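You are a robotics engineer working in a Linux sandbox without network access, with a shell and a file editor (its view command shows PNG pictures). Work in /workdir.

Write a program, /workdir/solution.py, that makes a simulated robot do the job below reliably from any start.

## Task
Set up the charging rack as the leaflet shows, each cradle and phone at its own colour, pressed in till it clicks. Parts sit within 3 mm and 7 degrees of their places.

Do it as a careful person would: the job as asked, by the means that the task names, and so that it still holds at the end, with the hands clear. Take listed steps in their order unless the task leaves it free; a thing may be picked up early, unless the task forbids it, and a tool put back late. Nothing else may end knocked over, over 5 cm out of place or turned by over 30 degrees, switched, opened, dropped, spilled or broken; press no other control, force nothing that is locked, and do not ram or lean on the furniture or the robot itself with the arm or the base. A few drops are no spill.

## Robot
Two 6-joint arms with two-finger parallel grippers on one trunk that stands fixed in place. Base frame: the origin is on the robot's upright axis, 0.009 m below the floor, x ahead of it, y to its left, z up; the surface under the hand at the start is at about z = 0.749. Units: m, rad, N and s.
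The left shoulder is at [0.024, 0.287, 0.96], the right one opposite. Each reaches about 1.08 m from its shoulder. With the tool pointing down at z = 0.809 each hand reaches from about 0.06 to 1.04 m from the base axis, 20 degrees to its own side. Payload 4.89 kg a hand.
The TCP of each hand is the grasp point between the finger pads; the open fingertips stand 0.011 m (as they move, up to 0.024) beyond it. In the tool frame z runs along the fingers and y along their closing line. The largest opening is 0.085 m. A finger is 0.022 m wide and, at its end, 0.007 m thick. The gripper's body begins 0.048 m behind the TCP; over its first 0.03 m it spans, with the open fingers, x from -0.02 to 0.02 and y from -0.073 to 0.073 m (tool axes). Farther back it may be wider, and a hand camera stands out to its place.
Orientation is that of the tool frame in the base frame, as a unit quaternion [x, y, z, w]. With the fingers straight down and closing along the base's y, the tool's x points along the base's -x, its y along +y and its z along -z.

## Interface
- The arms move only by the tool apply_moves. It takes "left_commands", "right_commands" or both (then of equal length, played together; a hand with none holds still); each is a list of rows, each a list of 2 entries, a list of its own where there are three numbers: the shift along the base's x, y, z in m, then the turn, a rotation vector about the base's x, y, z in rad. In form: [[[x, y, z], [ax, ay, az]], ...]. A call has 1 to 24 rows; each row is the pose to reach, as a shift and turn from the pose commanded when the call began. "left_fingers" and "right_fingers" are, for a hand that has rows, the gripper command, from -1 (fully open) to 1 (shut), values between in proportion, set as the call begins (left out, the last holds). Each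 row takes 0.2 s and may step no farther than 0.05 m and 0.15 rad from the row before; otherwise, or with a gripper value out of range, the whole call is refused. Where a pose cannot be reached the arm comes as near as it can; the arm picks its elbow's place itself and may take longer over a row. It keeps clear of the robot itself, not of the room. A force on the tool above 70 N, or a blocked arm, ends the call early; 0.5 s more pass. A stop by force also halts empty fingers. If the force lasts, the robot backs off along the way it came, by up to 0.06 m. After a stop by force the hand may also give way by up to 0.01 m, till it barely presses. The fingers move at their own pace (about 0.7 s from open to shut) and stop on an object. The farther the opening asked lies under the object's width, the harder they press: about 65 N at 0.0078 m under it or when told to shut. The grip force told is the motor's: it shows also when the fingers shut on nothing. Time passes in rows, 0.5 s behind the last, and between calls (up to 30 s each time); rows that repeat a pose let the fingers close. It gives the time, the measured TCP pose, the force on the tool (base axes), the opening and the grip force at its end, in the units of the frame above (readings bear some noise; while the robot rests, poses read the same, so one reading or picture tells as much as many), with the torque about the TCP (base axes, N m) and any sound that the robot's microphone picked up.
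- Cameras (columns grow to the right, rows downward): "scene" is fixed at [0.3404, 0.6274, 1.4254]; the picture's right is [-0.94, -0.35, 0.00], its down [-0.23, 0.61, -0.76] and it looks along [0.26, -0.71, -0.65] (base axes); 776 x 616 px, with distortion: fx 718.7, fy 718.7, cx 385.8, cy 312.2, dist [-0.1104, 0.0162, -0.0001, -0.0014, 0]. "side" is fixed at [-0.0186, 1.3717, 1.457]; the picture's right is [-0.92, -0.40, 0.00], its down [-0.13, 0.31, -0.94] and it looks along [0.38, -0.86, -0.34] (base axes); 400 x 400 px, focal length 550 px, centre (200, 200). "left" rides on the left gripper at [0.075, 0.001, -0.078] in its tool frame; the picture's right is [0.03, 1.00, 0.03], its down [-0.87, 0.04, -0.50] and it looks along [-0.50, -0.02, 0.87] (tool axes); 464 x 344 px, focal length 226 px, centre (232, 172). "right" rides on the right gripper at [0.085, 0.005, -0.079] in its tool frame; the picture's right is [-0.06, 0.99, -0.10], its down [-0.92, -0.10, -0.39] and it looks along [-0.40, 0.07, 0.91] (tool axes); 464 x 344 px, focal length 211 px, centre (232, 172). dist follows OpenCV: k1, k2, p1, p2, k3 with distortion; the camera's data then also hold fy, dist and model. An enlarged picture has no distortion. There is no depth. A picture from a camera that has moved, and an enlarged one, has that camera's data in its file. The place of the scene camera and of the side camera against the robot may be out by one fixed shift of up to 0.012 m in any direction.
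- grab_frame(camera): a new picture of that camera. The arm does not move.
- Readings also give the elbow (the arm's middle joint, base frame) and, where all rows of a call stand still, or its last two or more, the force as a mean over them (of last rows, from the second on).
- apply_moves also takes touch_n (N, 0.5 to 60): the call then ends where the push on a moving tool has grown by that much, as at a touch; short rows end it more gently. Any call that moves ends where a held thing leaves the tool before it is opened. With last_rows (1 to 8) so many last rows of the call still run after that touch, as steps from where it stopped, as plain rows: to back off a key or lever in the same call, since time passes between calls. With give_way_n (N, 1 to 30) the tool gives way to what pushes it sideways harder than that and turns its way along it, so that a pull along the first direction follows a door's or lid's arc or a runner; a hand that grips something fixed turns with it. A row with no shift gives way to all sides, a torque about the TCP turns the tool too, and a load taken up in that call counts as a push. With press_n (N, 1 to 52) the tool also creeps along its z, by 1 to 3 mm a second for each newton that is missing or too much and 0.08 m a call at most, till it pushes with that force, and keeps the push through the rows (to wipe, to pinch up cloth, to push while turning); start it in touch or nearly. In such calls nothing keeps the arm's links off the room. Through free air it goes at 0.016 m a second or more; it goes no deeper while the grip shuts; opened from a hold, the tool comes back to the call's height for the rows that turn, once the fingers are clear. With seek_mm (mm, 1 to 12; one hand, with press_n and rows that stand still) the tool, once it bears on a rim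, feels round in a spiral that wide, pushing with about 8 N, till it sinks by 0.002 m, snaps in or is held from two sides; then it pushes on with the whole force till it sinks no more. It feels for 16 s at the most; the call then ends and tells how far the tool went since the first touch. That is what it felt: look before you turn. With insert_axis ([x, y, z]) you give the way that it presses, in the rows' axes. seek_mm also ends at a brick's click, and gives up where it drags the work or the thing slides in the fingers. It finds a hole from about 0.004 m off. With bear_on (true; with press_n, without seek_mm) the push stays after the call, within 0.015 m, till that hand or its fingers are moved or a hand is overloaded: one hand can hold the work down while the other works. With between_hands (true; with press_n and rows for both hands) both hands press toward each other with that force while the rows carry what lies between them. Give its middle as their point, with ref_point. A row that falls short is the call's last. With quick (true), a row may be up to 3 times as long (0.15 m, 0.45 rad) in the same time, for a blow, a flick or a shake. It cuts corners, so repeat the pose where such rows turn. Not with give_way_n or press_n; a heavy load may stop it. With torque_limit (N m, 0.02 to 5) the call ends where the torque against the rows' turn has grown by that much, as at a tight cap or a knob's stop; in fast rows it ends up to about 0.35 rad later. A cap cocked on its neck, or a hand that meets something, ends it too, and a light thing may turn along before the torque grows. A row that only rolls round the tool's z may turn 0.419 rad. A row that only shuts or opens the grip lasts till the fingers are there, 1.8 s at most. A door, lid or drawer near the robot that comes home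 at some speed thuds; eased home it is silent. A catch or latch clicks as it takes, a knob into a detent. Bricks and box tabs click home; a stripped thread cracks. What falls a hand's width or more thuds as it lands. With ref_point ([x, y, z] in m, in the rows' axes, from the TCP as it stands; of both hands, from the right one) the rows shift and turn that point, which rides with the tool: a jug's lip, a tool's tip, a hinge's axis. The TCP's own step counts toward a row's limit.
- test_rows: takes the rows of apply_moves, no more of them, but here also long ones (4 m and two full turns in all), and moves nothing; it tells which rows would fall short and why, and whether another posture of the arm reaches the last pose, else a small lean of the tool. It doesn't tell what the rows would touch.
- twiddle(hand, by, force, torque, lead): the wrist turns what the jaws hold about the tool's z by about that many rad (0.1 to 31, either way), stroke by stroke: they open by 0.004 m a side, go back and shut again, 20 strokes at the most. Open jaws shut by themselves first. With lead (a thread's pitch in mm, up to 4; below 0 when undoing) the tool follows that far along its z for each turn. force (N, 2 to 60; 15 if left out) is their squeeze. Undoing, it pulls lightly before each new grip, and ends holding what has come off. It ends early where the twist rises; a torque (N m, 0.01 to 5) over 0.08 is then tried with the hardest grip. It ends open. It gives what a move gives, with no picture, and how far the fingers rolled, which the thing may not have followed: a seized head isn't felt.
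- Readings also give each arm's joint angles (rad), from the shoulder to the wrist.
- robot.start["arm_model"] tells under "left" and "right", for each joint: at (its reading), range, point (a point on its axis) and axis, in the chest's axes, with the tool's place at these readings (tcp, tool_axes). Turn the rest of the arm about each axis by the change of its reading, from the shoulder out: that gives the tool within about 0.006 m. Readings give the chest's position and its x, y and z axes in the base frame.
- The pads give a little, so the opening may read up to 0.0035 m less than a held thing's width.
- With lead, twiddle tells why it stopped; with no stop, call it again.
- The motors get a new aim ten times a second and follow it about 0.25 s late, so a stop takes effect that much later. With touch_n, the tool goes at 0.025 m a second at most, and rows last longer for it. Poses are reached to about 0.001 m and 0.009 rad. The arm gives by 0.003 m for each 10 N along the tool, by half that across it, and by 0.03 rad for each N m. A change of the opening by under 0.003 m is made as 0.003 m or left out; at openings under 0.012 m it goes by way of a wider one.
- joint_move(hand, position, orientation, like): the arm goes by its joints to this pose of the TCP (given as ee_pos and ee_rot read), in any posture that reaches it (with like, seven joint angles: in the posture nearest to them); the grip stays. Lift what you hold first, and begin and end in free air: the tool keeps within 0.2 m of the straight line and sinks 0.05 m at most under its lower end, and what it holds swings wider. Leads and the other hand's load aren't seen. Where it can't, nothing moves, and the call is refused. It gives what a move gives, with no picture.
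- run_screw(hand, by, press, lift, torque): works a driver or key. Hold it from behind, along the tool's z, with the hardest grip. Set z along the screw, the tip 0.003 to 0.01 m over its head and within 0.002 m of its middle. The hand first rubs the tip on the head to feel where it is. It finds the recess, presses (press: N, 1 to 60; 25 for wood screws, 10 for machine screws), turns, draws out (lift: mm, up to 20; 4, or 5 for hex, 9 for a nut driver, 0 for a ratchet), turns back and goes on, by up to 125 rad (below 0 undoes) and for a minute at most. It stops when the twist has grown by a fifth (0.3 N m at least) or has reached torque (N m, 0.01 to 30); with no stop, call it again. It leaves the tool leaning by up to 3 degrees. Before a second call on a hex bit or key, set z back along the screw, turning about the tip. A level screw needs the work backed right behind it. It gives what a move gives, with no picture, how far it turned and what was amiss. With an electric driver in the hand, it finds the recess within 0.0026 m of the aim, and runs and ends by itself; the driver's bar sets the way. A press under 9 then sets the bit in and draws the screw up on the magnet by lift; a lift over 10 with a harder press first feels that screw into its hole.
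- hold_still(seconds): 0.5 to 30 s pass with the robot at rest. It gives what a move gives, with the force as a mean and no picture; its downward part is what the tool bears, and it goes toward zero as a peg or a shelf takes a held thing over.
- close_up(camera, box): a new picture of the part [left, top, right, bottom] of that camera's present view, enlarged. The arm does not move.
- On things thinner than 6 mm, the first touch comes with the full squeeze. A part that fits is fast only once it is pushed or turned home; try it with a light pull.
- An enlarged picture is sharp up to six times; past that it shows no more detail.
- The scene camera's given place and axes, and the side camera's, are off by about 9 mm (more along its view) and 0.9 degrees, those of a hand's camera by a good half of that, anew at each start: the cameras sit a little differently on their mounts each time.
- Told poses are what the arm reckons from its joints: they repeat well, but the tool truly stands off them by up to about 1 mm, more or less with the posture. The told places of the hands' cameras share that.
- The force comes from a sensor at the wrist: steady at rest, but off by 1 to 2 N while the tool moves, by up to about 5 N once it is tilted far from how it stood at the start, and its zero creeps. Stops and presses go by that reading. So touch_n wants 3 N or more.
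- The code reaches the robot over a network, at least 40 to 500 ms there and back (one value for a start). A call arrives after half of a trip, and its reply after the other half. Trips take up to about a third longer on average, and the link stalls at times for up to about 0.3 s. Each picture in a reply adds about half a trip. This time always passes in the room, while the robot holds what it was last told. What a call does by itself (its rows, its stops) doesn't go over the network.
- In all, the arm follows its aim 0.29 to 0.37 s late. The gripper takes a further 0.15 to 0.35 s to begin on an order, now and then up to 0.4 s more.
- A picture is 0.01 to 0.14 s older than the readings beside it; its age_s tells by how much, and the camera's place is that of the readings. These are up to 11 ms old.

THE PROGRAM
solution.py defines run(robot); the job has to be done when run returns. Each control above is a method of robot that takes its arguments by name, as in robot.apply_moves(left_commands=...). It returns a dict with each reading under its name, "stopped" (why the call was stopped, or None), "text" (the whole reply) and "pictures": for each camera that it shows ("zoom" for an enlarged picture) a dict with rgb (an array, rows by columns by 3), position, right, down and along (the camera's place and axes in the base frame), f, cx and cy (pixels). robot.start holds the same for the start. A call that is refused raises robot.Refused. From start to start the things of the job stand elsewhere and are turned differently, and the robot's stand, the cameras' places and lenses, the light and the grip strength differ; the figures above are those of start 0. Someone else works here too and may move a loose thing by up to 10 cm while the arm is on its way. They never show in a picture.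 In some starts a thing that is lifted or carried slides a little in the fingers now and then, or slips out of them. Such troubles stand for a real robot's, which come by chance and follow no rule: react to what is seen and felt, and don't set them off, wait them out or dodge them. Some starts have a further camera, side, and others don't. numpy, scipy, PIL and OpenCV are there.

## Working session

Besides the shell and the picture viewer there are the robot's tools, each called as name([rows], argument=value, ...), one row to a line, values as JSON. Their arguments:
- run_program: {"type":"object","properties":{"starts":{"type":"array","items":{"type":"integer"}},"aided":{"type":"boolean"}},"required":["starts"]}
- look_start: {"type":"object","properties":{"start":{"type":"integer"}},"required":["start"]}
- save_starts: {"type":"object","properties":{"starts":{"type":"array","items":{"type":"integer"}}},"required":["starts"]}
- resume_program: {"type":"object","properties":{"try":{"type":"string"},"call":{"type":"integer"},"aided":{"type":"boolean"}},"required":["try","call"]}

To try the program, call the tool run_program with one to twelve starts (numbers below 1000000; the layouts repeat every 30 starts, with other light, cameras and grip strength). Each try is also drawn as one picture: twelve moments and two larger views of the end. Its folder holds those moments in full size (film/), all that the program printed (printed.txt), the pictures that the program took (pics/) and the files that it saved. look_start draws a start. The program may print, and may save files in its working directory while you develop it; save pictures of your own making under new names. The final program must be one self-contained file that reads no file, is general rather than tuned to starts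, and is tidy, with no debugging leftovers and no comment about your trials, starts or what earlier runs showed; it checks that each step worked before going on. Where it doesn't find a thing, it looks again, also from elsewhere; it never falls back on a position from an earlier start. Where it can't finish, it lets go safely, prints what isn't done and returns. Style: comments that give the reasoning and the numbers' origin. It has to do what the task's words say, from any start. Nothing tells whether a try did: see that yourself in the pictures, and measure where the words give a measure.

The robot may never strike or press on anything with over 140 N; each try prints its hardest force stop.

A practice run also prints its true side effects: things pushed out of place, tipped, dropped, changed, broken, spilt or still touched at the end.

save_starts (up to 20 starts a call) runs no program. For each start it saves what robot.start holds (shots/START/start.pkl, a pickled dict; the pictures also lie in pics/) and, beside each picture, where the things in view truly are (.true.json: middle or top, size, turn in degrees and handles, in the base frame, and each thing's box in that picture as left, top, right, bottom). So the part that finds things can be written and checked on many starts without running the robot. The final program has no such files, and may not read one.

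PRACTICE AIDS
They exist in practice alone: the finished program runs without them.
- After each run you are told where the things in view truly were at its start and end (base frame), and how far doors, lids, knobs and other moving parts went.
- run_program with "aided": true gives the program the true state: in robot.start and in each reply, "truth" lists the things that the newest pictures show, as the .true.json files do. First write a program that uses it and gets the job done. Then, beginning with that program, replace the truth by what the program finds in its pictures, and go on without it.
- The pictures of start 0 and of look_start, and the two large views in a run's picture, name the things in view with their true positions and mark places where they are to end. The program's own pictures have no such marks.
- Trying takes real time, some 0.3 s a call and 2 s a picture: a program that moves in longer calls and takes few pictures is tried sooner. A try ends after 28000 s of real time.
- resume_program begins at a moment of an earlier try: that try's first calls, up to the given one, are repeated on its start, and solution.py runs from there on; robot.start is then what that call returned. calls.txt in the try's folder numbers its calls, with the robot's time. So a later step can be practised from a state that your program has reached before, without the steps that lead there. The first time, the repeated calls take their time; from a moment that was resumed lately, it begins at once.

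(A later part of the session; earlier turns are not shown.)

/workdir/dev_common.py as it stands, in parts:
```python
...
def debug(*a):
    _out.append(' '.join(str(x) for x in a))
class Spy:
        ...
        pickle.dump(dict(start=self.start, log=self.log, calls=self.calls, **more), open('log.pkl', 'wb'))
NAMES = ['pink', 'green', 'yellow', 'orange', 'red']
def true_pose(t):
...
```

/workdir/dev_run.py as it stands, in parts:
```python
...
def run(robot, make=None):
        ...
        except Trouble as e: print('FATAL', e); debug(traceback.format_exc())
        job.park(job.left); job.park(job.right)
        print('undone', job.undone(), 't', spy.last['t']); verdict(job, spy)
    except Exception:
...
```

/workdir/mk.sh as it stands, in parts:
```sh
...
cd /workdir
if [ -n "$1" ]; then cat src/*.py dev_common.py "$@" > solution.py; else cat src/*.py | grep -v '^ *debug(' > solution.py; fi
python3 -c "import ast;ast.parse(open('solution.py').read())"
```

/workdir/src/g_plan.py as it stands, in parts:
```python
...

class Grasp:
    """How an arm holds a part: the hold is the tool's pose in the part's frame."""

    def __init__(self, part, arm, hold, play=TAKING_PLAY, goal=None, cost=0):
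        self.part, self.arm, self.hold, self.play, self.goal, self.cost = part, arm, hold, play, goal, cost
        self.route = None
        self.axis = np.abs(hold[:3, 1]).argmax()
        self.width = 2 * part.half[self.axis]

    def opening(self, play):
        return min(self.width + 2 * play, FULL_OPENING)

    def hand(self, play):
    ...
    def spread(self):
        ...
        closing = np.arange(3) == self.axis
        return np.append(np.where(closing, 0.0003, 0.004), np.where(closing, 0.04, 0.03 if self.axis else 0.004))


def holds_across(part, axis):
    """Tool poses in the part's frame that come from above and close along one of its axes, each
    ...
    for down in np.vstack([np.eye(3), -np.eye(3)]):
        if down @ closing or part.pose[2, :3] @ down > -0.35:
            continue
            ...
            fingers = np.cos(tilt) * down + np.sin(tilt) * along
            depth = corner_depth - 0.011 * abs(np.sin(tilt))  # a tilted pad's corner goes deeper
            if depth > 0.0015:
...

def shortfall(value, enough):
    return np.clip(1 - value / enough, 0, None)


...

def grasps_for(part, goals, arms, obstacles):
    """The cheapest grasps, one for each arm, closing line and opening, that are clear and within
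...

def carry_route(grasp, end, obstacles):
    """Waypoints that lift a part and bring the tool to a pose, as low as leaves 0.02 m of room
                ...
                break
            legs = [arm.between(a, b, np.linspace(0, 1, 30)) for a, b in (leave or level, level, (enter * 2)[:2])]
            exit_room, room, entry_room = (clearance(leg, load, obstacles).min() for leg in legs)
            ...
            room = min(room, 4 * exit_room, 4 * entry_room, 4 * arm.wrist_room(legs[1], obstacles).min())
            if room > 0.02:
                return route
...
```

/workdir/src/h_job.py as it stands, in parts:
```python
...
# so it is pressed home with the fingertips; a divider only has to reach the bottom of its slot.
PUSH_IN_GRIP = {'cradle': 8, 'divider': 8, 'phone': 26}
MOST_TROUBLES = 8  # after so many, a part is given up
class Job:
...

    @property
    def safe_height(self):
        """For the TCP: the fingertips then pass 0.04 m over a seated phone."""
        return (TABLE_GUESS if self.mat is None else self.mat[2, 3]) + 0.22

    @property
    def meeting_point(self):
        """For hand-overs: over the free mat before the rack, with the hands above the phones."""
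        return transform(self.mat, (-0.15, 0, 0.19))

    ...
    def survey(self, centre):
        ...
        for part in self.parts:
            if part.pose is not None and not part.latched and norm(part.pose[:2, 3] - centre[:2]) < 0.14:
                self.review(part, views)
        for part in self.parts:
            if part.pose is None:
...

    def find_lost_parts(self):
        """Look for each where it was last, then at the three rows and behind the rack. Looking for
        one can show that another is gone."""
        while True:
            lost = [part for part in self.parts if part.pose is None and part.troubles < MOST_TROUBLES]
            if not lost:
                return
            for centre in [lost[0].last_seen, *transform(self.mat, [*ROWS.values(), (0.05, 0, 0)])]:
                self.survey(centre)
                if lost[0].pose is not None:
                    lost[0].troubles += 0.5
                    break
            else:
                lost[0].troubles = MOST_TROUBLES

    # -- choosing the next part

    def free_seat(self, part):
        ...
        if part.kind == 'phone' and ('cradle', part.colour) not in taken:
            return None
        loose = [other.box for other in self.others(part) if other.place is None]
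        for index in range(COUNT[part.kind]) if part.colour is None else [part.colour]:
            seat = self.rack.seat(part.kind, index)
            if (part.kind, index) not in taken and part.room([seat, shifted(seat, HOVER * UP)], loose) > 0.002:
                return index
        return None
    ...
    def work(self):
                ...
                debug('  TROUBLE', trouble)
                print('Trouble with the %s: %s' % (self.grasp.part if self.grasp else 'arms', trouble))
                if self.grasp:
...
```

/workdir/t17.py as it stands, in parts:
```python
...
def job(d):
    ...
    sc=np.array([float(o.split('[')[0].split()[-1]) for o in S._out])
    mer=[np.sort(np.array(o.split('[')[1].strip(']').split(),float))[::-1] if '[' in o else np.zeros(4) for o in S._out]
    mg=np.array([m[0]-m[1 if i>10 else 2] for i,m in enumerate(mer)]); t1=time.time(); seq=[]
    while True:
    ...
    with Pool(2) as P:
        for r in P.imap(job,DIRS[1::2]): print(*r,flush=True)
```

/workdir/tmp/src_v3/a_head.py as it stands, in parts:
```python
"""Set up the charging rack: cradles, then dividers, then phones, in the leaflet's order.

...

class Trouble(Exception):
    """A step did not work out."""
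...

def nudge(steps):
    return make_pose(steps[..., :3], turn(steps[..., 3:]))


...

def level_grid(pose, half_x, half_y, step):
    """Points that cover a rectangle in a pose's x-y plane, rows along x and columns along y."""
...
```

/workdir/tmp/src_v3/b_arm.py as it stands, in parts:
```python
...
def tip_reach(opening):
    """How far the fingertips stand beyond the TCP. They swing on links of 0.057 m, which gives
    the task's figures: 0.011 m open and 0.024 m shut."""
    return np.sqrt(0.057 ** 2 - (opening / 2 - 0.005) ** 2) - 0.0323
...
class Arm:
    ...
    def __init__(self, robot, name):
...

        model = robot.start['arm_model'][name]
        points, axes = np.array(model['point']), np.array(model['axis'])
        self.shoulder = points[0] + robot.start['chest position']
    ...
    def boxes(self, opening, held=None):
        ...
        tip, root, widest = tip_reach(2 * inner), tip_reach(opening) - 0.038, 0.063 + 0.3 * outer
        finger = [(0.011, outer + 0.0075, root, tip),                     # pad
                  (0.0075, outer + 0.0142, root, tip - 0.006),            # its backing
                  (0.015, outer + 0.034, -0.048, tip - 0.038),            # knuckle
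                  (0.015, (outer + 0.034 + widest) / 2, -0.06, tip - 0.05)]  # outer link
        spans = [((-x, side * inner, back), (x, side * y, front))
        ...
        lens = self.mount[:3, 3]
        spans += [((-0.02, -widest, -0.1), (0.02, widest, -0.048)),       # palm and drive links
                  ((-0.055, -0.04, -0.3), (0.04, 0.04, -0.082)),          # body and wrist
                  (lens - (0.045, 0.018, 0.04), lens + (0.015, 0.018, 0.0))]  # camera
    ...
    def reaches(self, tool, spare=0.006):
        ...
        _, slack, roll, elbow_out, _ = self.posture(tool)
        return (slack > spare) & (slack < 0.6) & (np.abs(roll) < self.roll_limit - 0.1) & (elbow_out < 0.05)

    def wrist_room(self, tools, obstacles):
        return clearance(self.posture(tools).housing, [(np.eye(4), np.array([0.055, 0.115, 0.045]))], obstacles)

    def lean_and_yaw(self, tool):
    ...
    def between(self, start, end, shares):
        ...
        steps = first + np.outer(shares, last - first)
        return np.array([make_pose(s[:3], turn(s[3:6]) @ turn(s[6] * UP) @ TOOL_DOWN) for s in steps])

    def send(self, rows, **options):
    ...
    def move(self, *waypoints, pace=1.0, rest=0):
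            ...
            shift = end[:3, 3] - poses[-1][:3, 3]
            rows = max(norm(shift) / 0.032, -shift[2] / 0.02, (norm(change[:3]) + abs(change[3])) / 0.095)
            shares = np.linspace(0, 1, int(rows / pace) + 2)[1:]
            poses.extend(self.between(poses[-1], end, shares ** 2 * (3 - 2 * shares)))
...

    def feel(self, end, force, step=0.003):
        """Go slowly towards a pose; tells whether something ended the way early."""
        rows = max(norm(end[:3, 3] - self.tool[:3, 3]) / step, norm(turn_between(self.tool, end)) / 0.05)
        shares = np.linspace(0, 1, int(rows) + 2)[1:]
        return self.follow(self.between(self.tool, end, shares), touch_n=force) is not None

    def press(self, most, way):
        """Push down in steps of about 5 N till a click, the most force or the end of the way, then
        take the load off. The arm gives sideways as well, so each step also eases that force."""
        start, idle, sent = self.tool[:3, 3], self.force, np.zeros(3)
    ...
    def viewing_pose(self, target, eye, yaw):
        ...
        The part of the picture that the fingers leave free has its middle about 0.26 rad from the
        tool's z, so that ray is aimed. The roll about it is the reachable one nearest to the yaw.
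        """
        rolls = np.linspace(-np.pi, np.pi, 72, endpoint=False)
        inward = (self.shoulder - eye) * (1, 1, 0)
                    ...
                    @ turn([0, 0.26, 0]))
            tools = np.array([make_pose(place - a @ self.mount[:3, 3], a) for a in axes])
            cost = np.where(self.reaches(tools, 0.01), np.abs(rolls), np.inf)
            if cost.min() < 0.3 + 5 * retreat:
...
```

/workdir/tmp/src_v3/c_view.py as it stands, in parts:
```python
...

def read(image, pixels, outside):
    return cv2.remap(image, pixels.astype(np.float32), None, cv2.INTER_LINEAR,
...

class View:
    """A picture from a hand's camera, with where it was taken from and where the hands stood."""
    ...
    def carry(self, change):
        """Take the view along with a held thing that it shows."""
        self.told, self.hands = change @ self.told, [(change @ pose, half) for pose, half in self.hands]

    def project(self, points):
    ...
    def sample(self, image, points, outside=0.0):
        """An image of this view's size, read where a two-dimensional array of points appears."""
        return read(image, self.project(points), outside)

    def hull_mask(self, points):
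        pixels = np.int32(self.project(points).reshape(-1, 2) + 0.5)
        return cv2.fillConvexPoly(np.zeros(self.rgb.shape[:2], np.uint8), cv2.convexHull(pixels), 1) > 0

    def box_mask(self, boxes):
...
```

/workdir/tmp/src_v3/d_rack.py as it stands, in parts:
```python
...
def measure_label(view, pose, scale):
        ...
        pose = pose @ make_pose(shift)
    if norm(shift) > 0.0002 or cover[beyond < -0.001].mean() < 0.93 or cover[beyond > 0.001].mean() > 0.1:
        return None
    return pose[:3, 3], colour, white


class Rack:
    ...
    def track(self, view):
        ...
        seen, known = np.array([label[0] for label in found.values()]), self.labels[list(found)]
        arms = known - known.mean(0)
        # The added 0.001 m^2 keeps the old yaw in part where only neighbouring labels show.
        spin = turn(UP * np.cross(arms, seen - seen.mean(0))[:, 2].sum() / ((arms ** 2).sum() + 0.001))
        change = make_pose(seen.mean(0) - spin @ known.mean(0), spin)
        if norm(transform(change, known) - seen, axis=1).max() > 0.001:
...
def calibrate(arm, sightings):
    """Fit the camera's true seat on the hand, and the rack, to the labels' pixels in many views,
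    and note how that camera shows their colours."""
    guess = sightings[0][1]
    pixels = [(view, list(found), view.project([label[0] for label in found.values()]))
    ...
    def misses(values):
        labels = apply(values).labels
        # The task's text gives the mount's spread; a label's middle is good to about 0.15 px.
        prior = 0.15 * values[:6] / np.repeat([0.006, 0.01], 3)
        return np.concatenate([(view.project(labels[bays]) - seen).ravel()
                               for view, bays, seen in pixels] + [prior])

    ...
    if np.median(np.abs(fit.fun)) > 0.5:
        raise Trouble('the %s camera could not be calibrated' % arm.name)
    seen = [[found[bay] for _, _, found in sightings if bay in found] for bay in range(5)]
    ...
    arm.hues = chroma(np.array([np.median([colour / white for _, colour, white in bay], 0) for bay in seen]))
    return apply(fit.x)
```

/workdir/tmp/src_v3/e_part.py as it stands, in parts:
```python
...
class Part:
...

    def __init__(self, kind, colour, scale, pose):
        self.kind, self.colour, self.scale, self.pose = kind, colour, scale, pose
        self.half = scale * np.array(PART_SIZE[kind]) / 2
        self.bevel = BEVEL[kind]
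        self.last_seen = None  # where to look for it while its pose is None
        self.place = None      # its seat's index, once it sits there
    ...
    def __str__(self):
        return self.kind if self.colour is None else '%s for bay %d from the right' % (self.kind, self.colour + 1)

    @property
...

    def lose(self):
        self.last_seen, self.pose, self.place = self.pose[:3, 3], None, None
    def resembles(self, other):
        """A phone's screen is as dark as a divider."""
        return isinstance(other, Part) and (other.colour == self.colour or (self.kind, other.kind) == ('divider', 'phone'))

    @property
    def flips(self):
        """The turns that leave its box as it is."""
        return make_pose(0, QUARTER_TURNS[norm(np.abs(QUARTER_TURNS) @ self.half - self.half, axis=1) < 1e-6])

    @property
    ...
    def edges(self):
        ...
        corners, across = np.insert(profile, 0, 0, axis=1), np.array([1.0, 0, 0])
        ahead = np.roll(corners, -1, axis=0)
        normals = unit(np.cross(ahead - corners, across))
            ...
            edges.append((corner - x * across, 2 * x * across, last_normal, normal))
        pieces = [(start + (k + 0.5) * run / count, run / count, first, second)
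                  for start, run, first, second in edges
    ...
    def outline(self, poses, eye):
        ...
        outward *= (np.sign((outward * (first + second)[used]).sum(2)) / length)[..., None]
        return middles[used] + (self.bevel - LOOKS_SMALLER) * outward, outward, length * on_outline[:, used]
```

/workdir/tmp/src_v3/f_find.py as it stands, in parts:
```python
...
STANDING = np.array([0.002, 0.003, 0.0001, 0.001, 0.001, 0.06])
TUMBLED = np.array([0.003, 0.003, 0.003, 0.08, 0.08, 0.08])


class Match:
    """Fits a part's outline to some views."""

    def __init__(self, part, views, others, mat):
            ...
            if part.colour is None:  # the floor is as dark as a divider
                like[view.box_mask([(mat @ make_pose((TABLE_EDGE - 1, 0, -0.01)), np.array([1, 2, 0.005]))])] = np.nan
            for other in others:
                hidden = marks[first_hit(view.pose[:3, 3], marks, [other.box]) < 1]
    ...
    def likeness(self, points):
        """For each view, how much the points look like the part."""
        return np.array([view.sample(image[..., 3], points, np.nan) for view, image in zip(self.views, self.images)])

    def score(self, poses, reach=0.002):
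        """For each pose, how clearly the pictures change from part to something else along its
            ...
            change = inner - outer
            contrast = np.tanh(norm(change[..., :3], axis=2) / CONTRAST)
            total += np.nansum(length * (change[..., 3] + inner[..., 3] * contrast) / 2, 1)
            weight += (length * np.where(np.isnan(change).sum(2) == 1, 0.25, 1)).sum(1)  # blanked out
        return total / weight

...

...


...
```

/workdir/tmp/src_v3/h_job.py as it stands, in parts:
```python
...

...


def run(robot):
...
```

```bash
cd /workdir && python3 - <<'E'
from sub import *
cut('h_job.py','    def find_lost_parts(self):','    # -- choosing the next part','''    def find_lost_parts(self):
        """Look for each where it was last, then at the three rows and behind the rack. It takes two
        rounds, since looking for one can show that another is gone."""
        for part in self.parts * 2:
            if part.pose is None and part.troubles < MOST_TROUBLES:
                for centre in [part.last_seen, *transform(self.mat, [*ROWS.values(), (0.05, 0, 0)])]:
                    self.survey(centre)
                    if part.pose is not None:
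                        break
                else:
                    part.troubles = MOST_TROUBLES

''')
# ---- head
cut('a_head.py','"""Set up the charging rack','class Trouble','''"""Set up the charging rack in the leaflet's order: cradles, then dividers, then phones.

A seat catches a part from only about 1 mm off, while the cameras' told places are out by 5 to
12 mm. So each hand's camera is first calibrated on the rack's five colour labels. The parts are
then found by their outlines in many views. Each is looked at again just before it is taken, and is
measured in the fingers, against the rack, just before it goes in: the rack stands loose, and parts
may be moved, slide or fall. A fallen part is sought, picked up as it lies and, if need be, passed
from hand to hand till it is the right way up.

Poses are 4 x 4 matrices in the base frame. A box is a pose with half sizes. Units: m, rad and N.
"""
import collections
import contextlib
import functools
import itertools

import cv2
import numpy as np
from numpy.linalg import inv, norm
from scipy.linalg import block_diag
from scipy.optimize import least_squares
from scipy.spatial.transform import Rotation

UP = np.array([0.0, 0.0, 1.0])
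QUARTER_TURNS = Rotation.create_group('O').as_matrix().round()  # the 24 ways to lay a box square
RANDOM = np.random.default_rng(0)

# From the robot's description.
TOOL_DOWN = np.diag([-1.0, 1.0, -1.0])
FULL_OPENING = 0.085
HALF_PAD = 0.011
TABLE_GUESS = 0.749  # good to about 0.012: enough for a first look and for parking the hands

# The kit, as measured in rectified close-ups. All of it shares one scale factor, which differs by
# some percent from kit to kit and is read off the labels' spacing. The rack's frame has its origin
# on the mat under the rack's middle, x away from the labels and y to the left.
COUNT = {'cradle': 5, 'divider': 6, 'phone': 5}  # in the leaflet's order
PITCH = 0.048
RACK_SIZE = np.array([0.116, 0.267, 0.020])
LABEL_SIZE = np.array([0.011, 0.028])
LABEL_X = -0.0495
BAY_DEPTH = 0.008     # of the bays and the dividers' slots alike
POCKET_DEPTH = 0.012  # of a cradle's pocket
# A part's frame has x across its thickness (out of a phone's screen), y along it and z up.
PART_SIZE = {'cradle': (0.024, 0.080, 0.024), 'divider': (0.004, 0.080, 0.060),
             'phone': (0.009, 0.064, 0.132)}
DIVIDER_CUT = 0.008   # a divider's two upper corners are cut off
PHONE_CORNER = 0.009  # radius
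BEVEL = {'cradle': 0.0012, 'divider': 0.0003, 'phone': 0.002}
LOOKS_SMALLER = 0.00025  # outlines in pictures lie so far inside what the fingers feel
# The kit's mat: the middles of its three rows, where the parts are looked for first, and the pairs
# of clips along two of them (pitch, half their distance, half size).
ROWS = {'cradle': (-0.158, 0, 0), 'divider': (-0.075, 0.229, 0), 'phone': (-0.075, -0.229, 0)}
CLIPS = {'divider': (0.0455, 0.0355, (0.0065, 0.0095, 0.007)),
         'phone': (0.055, 0.029, (0.009, 0.0085, 0.008))}
TABLE_EDGE, MAT_EDGE = -0.265, 0.08  # x of the table's near edge and of the mat's far one


''')
sub('a_head.py','''def nudge(steps):
''','''def nudge(steps):
    """Poses from six numbers each: a shift and a rotation vector."""
''')
sub('a_head.py','''def level_grid(''','''def levelled(pose):
    """A pose that is within 2 degrees of lying square on a level top, made exactly so."""
    up = pose[:3, np.abs(pose[2, :3]).argmax()]
    tilt = np.cross(np.sign(up[2]) * up, UP)
    return make_pose(pose[:3, 3], turn(tilt) @ pose[:3, :3]) if norm(tilt) < 0.035 else pose


def level_grid(''')
# ---- arm
sub('b_arm.py','def feel(self, end, force, step=0.003):','def feel(self, end, force, step=0.002):')
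sub('b_arm.py','''        finger = [(0.011, outer + 0.0075, root, tip),                     # pad
                  (0.0075, outer + 0.0142, root, tip - 0.006),            # its backing
                  (0.015, outer + 0.034, -0.048, tip - 0.038),            # knuckle
''','''        finger = [(HALF_PAD, outer + 0.0075, root, tip),                     # pad
                  (0.0075, outer + 0.0142, root, tip - 0.006),               # its backing
                  (0.015, outer + 0.034, -0.048, tip - 0.038),               # knuckle
''')
sub('b_arm.py','''(0.02, widest, -0.048)),       # palm and drive links
                  ((-0.055, -0.04, -0.3), (0.04, 0.04, -0.082)),          # body and wrist''','''(0.02, widest, -0.048)),           # palm, drive links
                  ((-0.055, -0.04, -0.3), (0.04, 0.04, -0.082)),              # body and wrist''')
sub('b_arm.py','''        model = robot.start['arm_model'][name]
''','''        # Upper arm and forearm move in an upright plane; the wrist stands off it and ahead.
        model = robot.start['arm_model'][name]
''')
sub('b_arm.py','''        return (slack > spare) & (slack < 0.6) & (np.abs(roll) < self.roll_limit - 0.1) & (elbow_out < 0.05)
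''','''        return ((slack > spare) & (slack < 0.6) & (np.abs(roll) < self.roll_limit - 0.1)
                & (elbow_out < 0.05))
''')
sub('b_arm.py','''        return clearance(self.posture(tools).housing, [(np.eye(4), np.array([0.055, 0.115, 0.045]))], obstacles)
''','''        """How far the housing before the wrist stays from things."""
        housing = np.eye(4), np.array([0.055, 0.115, 0.045])
        return clearance(self.posture(tools).housing, [housing], obstacles)
''')
sub('b_arm.py','''        return np.array([make_pose(s[:3], turn(s[3:6]) @ turn(s[6] * UP) @ TOOL_DOWN) for s in steps])
''','''        return make_pose(steps[:, :3], turn(steps[:, 3:6]) @ turn(steps[:, 6:] * UP) @ TOOL_DOWN)
''')
sub('b_arm.py','''            rows = max(norm(shift) / 0.032, -shift[2] / 0.02, (norm(change[:3]) + abs(change[3])) / 0.095)
''','''            angle = norm(change[:3]) + abs(change[3])
            rows = max(norm(shift) / 0.032, -shift[2] / 0.02, angle / 0.095)
''')
sub('b_arm.py','''        rows = max(norm(end[:3, 3] - self.tool[:3, 3]) / step, norm(turn_between(self.tool, end)) / 0.05)
        shares = np.linspace(0, 1, int(rows) + 2)[1:]
''','''        distance, angle = distance_and_angle(self.tool, end)
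        shares = np.linspace(0, 1, int(max(distance / step, angle / 0.05)) + 2)[1:]
''')
sub('b_arm.py','''        take the load off. The arm gives sideways as well, so each step also eases that force."""''','''        take the load off. The arm gives by 0.0003 m a newton along the tool and by half that across
        it, so each step also eases what sideways force there is beyond the sensor's 1.5 N of error."""''')
sub('b_arm.py','''        tool's z, so that ray is aimed. The roll about it is the reachable one nearest to the yaw.
''','''        tool's z, so that ray is aimed. The roll about it is the reachable one nearest to the yaw.
        Where none will do, the eye retreats towards the middle of the arm's reach.
''')
sub('b_arm.py','''            tools = np.array([make_pose(place - a @ self.mount[:3, 3], a) for a in axes])
''','''            tools = make_pose(place - axes @ self.mount[:3, 3], axes)
''')
# ---- view
cut('c_view.py','def read(image','class View','')
sub('c_view.py','''        return read(image, self.project(points), outside)
''','''        return cv2.remap(image, self.project(points).astype(np.float32), None, cv2.INTER_LINEAR,
                         borderMode=cv2.BORDER_CONSTANT, borderValue=(outside,) * 4)
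''')
sub('c_view.py','''        self.told, self.hands = change @ self.told, [(change @ pose, half) for pose, half in self.hands]
''','''        self.told = change @ self.told
        self.hands = [(change @ pose, half) for pose, half in self.hands]
''')
sub('c_view.py','''        pixels = np.int32(self.project(points).reshape(-1, 2) + 0.5)
        return cv2.fillConvexPoly(np.zeros(self.rgb.shape[:2], np.uint8), cv2.convexHull(pixels), 1) > 0
''','''        hull = cv2.convexHull(np.int32(self.project(points).reshape(-1, 2) + 0.5))
        return cv2.fillConvexPoly(np.zeros(self.rgb.shape[:2], np.uint8), hull, 1) > 0
''')
# ---- rack
sub('d_rack.py','''    if norm(shift) > 0.0002 or cover[beyond < -0.001].mean() < 0.93 or cover[beyond > 0.001].mean() > 0.1:
        return None
    return pose[:3, 3], colour, white
''','''    whole = cover[beyond < -0.001].mean() > 0.93 and cover[beyond > 0.001].mean() < 0.1
    return (pose[:3, 3], colour, white) if whole and norm(shift) < 0.0002 else None
''')
sub('d_rack.py','''        arms = known - known.mean(0)
        # The added 0.001 m^2 keeps the old yaw in part where only neighbouring labels show.
        spin = turn(UP * np.cross(arms, seen - seen.mean(0))[:, 2].sum() / ((arms ** 2).sum() + 0.001))
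''','''        levers = known - known.mean(0)
        # The added 0.001 m^2 keeps the old yaw in part where only neighbouring labels show.
        spin = turn(UP * np.cross(levers, seen)[:, 2].sum() / ((levers ** 2).sum() + 0.001))
''')
sub('d_rack.py','''    and note how that camera shows their colours."""
''','''    and note how that camera shows their colours. Gives the rack, or None if the fit is poor."""
    seen = [[found[bay] for _, _, found in sightings if bay in found] for bay in range(5)]
    if len(sightings) < 6 or not all(seen):
        return None
''')
sub('d_rack.py','''        return np.concatenate([(view.project(labels[bays]) - seen).ravel()
                               for view, bays, seen in pixels] + [prior])''','''        return np.concatenate([(view.project(labels[bays]) - spots).ravel()
                               for view, bays, spots in pixels] + [prior])''')
cut('d_rack.py',"        raise Trouble('the %s camera could not","    return apply(fit.x)",'''        return None
    arm.white = np.median([white for bay in seen for _, _, white in bay], 0)
    arm.hues = np.array([chroma(np.median([colour / white for _, colour, white in bay], 0))
                         for bay in seen])
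''')
sub('d_rack.py',"# The task's text gives the mount's spread;","# The robot's description gives the mount's spread;")
sub('b_arm.py',"    the task's figures: 0.011 m open","    the described figures: 0.011 m open")
# ---- part
sub('e_part.py','''    def __init__(self, kind, colour, scale, pose):
        self.kind, self.colour, self.scale, self.pose = kind, colour, scale, pose
''','''    def __init__(self, kind, colour, scale):
        self.kind, self.colour, self.scale = kind, colour, scale
''')
sub('e_part.py','''        self.last_seen = None  #''','''        self.clicks = kind != 'divider'
        self.pose = None
        self.last_seen = None  #''')
sub('e_part.py','''        return self.kind if self.colour is None else '%s for bay %d from the right' % (self.kind, self.colour + 1)
''','''        if self.colour is None:
            return self.kind
        return '%s for bay %d from the right' % (self.kind, self.colour + 1)
''')
sub('e_part.py','''    def lose(self):''','''    @property
    def done(self):
        return self.latched if self.clicks else self.place is not None

    def room(self, poses, obstacles):
        """The least gap between the part, at any of some poses, and some boxes."""
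        return clearance(np.array(poses), [(np.eye(4), self.half)], obstacles).min()

    def lose(self):''')
sub('e_part.py','''        return isinstance(other, Part) and (other.colour == self.colour or (self.kind, other.kind) == ('divider', 'phone'))
''','''        return isinstance(other, Part) and (other.colour == self.colour
                                            or (self.kind, other.kind) == ('divider', 'phone'))
''')
sub('e_part.py','''        return make_pose(0, QUARTER_TURNS[norm(np.abs(QUARTER_TURNS) @ self.half - self.half, axis=1) < 1e-6])
''','''        same = np.isclose(np.abs(QUARTER_TURNS) @ self.half, self.half).all(1)
        return make_pose(0, QUARTER_TURNS[same])
''')
cut('e_part.py','        ahead = np.roll(corners','        pieces = [','''        sides = np.roll(corners, -1, axis=0) - corners
        normals = unit(np.cross(sides, across))
        edges = []
        for k, corner in enumerate(corners):
            edges += [(corner + x * face, sides[k], face, normals[k]) for face in (across, -across)]
            edges.append((corner - x * across, 2 * x * across, normals[k - 1], normals[k]))
''')
sub('e_part.py','''        return middles[used] + (self.bevel - LOOKS_SMALLER) * outward, outward, length * on_outline[:, used]
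''','''        points = middles[used] + (self.bevel - LOOKS_SMALLER) * outward
        return points, outward, length * on_outline[:, used]

''')
# ---- find
sub('f_find.py','''0.08, 0.08, 0.08])
''','''0.08, 0.08, 0.08])
# The least score that counts as found: about half of what a part in plain view scores. A phone
# scores least, since its screen lacks its colour.
FOUND = {'cradle': 0.4, 'divider': 0.25, 'phone': 0.18}
''')
sub('f_find.py','''                like[view.box_mask([(mat @ make_pose((TABLE_EDGE - 1, 0, -0.01)), np.array([1, 2, 0.005]))])] = np.nan
''','''                floor = mat @ make_pose((TABLE_EDGE - 1, 0, -0.01)), np.array([1, 2, 0.005])
                like[view.box_mask([floor])] = np.nan
''')
sub('f_find.py','''        return np.array([view.sample(image[..., 3], points, np.nan) for view, image in zip(self.views, self.images)])
''','''        return np.array([view.sample(image[..., 3], points, np.nan)
                         for view, image in zip(self.views, self.images)])
''')
sub('f_find.py','axis=2) / CONTRAST)','axis=2) / 0.2)')
sub('f_find.py','''            weight += (length * np.where(np.isnan(change).sum(2) == 1, 0.25, 1)).sum(1)  # blanked out
''','''            # What is blanked out counts a quarter as much against a pose as what is out of view.
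            weight += (length * np.where(np.isnan(change).sum(2) == 1, 0.25, 1)).sum(1)
''')
sub('f_find.py','''            steps = RANDOM.normal(size=(800 // keep, 6)) * spread * np.linspace(0, 1, 800 // keep)[:, None] ** 0.5
            tries = poses[:, None] @ nudge(steps)
''','''            sizes = np.linspace(0, 1, 800 // keep)[:, None] ** 0.5 * spread
            tries = poses[:, None] @ nudge(RANDOM.normal(0, sizes))
''')
sub('f_find.py','''        points, outward, length = (value[0] for value in self.part.outline(pose[None], view.pose[:3, 3]))
        pixel = norm(pose[:3, 3] - view.pose[:3, 3]) / min(view.focal, 600)
        offsets = np.linspace(-reach, reach, 41)
        inner, before, behind, outer = (
            view.sample(image, transform(pose, points[:, None] + (offsets + k * pixel)[:, None] * outward[:, None]), np.nan)
            for k in (-3, -1, 1, 3))
        clear = np.nan_to_num(np.clip(inner[..., 3] - KEEP * outer[..., 3], 0, 1))
''','''        eye = view.pose[:3, 3]
        points, outward, length = (value[0] for value in self.part.outline(pose[None], eye))
        pixel = outward[:, None] * norm(pose[:3, 3] - eye) / min(view.focal, 600)
        offsets = np.linspace(-reach, reach, 41)
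        spots = points[:, None] + offsets[:, None] * outward[:, None]
        inner, before, behind, outer = (view.sample(image, transform(pose, spots + k * pixel), np.nan)
                                        for k in (-3, -1, 1, 3))
        clear = np.nan_to_num(np.clip(inner[..., 3] - 0.7 * outer[..., 3], 0, 1))
''')
sub('f_find.py','[VIEW_OFF] * 3','[0.0004] * 3')
sub('f_find.py','''                weights = np.sqrt(counts / (1 + ((offsets - slopes @ step) / tolerance) ** 2)) / 0.00025
''','''                misses = (offsets - slopes @ step) / tolerance
                weights = np.sqrt(counts / (1 + misses ** 2)) / 0.00025
''')
cut('f_find.py','                facing = unit(','        return poses[merit.argmax()]','''                eyes = (view.pose[:3, 3] - poses[:, None, :3, 3]) @ poses[:, :3, :3]
                shows = ramp(unit(eyes - plain) @ normal, 0.1, 0.6)
                shine = image[..., 3] * image[..., :3].max(2) + 0.05
                ratio = np.divide(*(view.sample(shine, transform(poses, points), np.nan)
                                    for points in (plain, dark)))
                # A mark that ought to show and doesn't counts against its pose.
                merit += np.nansum(shows * (ramp(ratio, 1, factor) - 0.35), 1) / len(plain)
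''')
s=open('src/f_find.py').read(); i=s.index("        # The leaflet's drawings")
s=s[:i]+'''        votes = np.nansum(self.likeness(spots) - 0.5, 0)
        # The leaflet's drawings have the parts' colours, so the search ends at the mat's far edge.
        votes[transform(inv(self.mat), spots)[..., 0] > MAT_EDGE] = -len(self.views)
        spots = RANDOM.choice(spots[votes >= votes.max() - 0.3 * abs(votes.max())], len(axes))
        poses = make_pose(spots - (axes @ RANDOM.choice(pins, len(axes))[..., None])[..., 0], axes)
        poses = poses[poses[:, 2, 3] - np.abs(poses[:, 2, :3]) @ self.part.half > centre[2] - 0.012]
        like = self.likeness(transform(poses, marks[::len(marks) // 14]))
        votes = np.nan_to_num(like, nan=0.5).mean((0, 2))
        spread = STANDING if standing else TUMBLED
        rough = self.climb(poses[np.argsort(-votes)[:1500]], spread)
        return self.settle(rough, rough, spread)


'''
open('src/f_find.py','w').write(s)
# ---- plan
cut('g_plan.py',"PUSH_IN_GRIP = ","TILTS = ",'''LEAST_GAP = 0.0015    # parts are found to about 0.0007 m, and the tool gets there to 0.0005 m
WIDTH_SLACK = 0.0025  # the opening reads within 0.001 m of a held width; the thinnest is 0.004 m
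# The play between each open finger and the part: within the rack, and in free air.
RELEASE_PLAY, TAKING_PLAY = 0.004, 0.008
''')
cut('g_plan.py','class Grasp:','    def opening(self','''class Grasp:
    """How an arm holds a part. The hold is the tool's pose in the part's frame, and the goal the
    seated pose to which this hold can bring the part, if any."""

    def __init__(self, part, arm, hold, play=TAKING_PLAY, goal=None, cost=0):
        self.part, self.arm, self.hold = part, arm, hold
        self.play, self.goal, self.cost = play, goal, cost
        self.route = None
        self.axis = np.abs(hold[:3, 1]).argmax()  # of the part, along the closing line
        self.width = 2 * part.half[self.axis]

''')
cut('g_plan.py','''    @property
    def holding(self):''','''    @property
    def spread''','''    def release(self, shift):
        self.arm.grip(self.opening(RELEASE_PLAY))
        self.arm.back_off(shift)

    @property
    def holding(self):
        return abs(self.arm.opening - self.width) < WIDTH_SLACK

    @property
    def held_pose(self):
        return self.arm.tool @ inv(self.hold)

''')
sub('g_plan.py','''        return np.append(np.where(closing, 0.0003, 0.004), np.where(closing, 0.04, 0.03 if self.axis else 0.004))
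''','''        return np.append(np.where(closing, 0.0003, 0.004),
                         np.where(closing, 0.04, 0.03 if self.axis else 0.004))
''')
sub('g_plan.py','def holds_across(part, axis):','def holds_across(part, pose, axis):')
sub('g_plan.py','or part.pose[2, :3] @ down','or pose[2, :3] @ down')
sub('g_plan.py','corner_depth - 0.011 * abs','corner_depth - HALF_PAD * abs')
cut('g_plan.py','def grasps_for(','def carry_route','''def seating_cost(arm, hand, tools, obstacles):
    """The cost of letting a part go at these tool poses. From the robot's side, the hand's camera
    sees the labels best."""
    cost = strain(arm, tools, obstacles) + 0.5 * tools[:, 0, 0]
    usable = np.flatnonzero(np.isfinite(cost))
    cost[usable[clearance(tools[usable], hand(RELEASE_PLAY), obstacles) < LEAST_GAP]] = np.inf
    return cost


def grasps_for(part, pose, goals, arms, obstacles):
    """The cheapest grasps, one for each arm, closing line and opening, that are clear and within
    reach at the part's pose and, if there are goals, at one of them. The first arm is preferred."""
    grasps = []
    for axis in range(3):
        if 2 * part.half[axis] > FULL_OPENING - 0.004 or abs(pose[2, axis]) > 0.72:
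            continue
        holds, hold_costs = holds_across(part, pose, axis)
        for rank, arm in enumerate(arms):
            hand = Grasp(part, arm, holds[0]).hand
            seating = np.array([seating_cost(arm, hand, goal @ holds, obstacles) for goal in goals])
            # Wide faces square a part up between the pads; its ends do that less well.
            costs = (hold_costs + strain(arm, pose @ holds, obstacles) + rank + 1.5 * (axis == 1)
                     + (seating.min(0) if goals else 0))
            usable = np.flatnonzero(np.isfinite(costs))
            tools = pose @ holds[usable]
            for play in (0.005, 0.003):
                gap = np.min([clearance(shifted(tools, out * way_out(tools)), hand(play), obstacles)
                              for out in (0, 0.025, 0.05, 0.08)], 0)
                if (gap > LEAST_GAP).any():
                    cost = costs[usable] + 3 * shortfall(gap, 0.006) + 2 * shortfall(play, 0.005)
                    best = np.where(gap > LEAST_GAP, cost, np.inf).argmin()
                    goal = goals[seating[:, usable[best]].argmin()] if goals else None
                    grasps.append(Grasp(part, arm, holds[usable[best]], play, goal, cost[best]))
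    return grasps


''')
cut('g_plan.py','            legs = [arm.between','            if room > 0.02:','''            legs = [arm.between(*ends, np.linspace(0, 1, 30))
                    for ends in (leave or level, level, (enter[0], end))]
            exit_room, room, entry_room = (clearance(leg, load, obstacles).min() for leg in legs)
            # A straight slide past neighbours needs only a quarter of the room; so does the wrist.
            room = min(room, 4 * min(exit_room, entry_room, arm.wrist_room(legs[1], obstacles).min()))
''')
sub('g_plan.py','''def shortfall(value, enough):
''','''def shortfall(value, enough):
    """0 where a value is enough, rising to 1 where it is nothing."""
''')
# ---- dev
sub('dev_common.py','NAMES = [','''_pinit = Part.__init__
def _pi(self, k, c, s, pose=None): _pinit(self, k, c, s); self.pose = pose
Part.__init__ = _pi
NAMES = [''')
sub('dev_common.py',"    _out.append(","    if a != ('',): _out.append(")
sub('dev_run.py','''        job.park(job.left); job.park(job.right)
        print('undone', job.undone(), 't', spy.last['t']); verdict(job, spy)''','''        job.finish(); verdict(job, spy)''')
E
./mk.sh && awk 'length>104{print FILENAME": "FNR": "length}' solution.py; awk 'length>100' solution.py | wc -l; wc -l solution.py; python3 -m pyflakes solution.py 2>&1 | head; python3 -m pycodestyle --max-line-length=104 solution.py 2>&1 | head
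```

```text
solution.py: 1319: 105
solution.py: 1347: 111
24
1696 solution.py
python3.13: No module named pyflakes
python3.13: No module named pycodestyle
```

```bash
cd /workdir && export OMP_NUM_THREADS=1 && python3 - <<'E'
from sub import *
sub('h_job.py','''            if part.pose is not None and not part.latched and norm(part.pose[:2, 3] - centre[:2]) < 0.14:
                self.review(part, views)
''','''            near = part.pose is not None and norm(part.pose[:2, 3] - centre[:2]) < 0.14
            if near and not part.latched:
                self.review(part, views)
''')
sub('h_job.py','''            if (part.kind, index) not in taken and part.room([seat, shifted(seat, HOVER * UP)], loose) > 0.002:
''','''            way_in = [seat, shifted(seat, HOVER * UP)]
            if (part.kind, index) not in taken and part.room(way_in, loose) > 0.002:
''')
sub('/workdir/t17.py',"    mer=[np.sort","    t1=time.time(); seq=[]; mg=sc\n    if 0: mer=[np.sort")
sub('/workdir/t17.py',"    mg=np.array([m[0]","    if 0: mg=np.array([m[0]")
sub('/workdir/t17.py',"DIRS[1::2]","DIRS[1::3]")
E
cat > lint.py <<'E'
import ast,builtins,symtable,re,collections
src=open('solution.py').read(); top=symtable.symtable(src,'s','exec')
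G={s.get_name() for s in top.get_symbols() if s.is_assigned() or s.is_imported() or s.is_namespace()}
def walk(t):
    for s in t.get_symbols():
        n=s.get_name()
        if s.is_global() and s.is_referenced() and n not in G and not hasattr(builtins,n): print('undefined',n,'in',t.get_name())
    for c in t.get_children(): walk(c)
walk(top); tree=ast.parse(src)
loads=collections.Counter([n.id for n in ast.walk(tree) if isinstance(n,ast.Name) and isinstance(n.ctx,ast.Load)]+[n.attr for n in ast.walk(tree) if isinstance(n,ast.Attribute) and isinstance(n.ctx,ast.Load)])
print('unused',[g for g in G if not loads[g]],[n.name for n in ast.walk(tree) if isinstance(n,ast.FunctionDef) and not loads[n.name] and n.name[0]!='_'],{n.attr for n in ast.walk(tree) if isinstance(n,ast.Attribute) and not loads[n.attr]})
for f in ast.walk(tree):
    if isinstance(f,ast.FunctionDef):
        L={n.id for n in ast.walk(f) if isinstance(n,ast.Name) and isinstance(n.ctx,ast.Load)}
        U=({n.id for n in ast.walk(f) if isinstance(n,ast.Name)}|{a.arg for a in f.args.args})-L-{'_'}
        if U: print(f.name,U)
E
./mk.sh && python3 lint.py && timeout 560 python3 t17.py
```

```text
unused [] [] set()
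start1 24 23 [80, 38, 46] [1, 0, 0] 16 r0:0 r1:1 r2:-0 r3:-0 r4:1 l0:-0 l1:-0 l2e3 l3:-0 l4:-0 l5:-0 r1:1 r3:-0 r4:-0 r0:-0 r2:-0 ['BAD 2.1 180   stock cradle for bay 2 from the right 0.82']
start5 24 25 [80, 37, 34] [1, 0, 0] 16 r0:-0 r1:-0 r3:2 r2:0 l4:1 l0:-0 l1:-0 l2:-0 l3:-0 l4:-0 l5:-0 r0:0 l4:2 r2:3 r3:2 l1:8 []
start8 23 23 [80, 43, 50] [1, 0, 0] 16 r0:0 r1:0 r2:-0 r3:-0 r4:-0 l0:-0 l1:-0 l2:1 l3:-0 l4:-0 l5:-0 r1:0 r2:0 r3:0 r4:0 r0:-0 []
start15 23 20 [73, 39, 31] [1, 0, 0] 16 l4:2 r0e2 l3:2 r1e3 r2:0 l0:-0 l1:-0 l2:1 l3:-0 l4:-0 l5:-0 l3:1 l4:1 r1:1 r2:3 r0e3 []
```

```bash
cd /workdir && cp -r src tmp/src_v4 && ./mk.sh dev_run.py dev_drop.py && sed -i "s/^                print('Trouble with the/                debug(''); ('Trouble with the/" solution.py && echo built
```

```text
built
```

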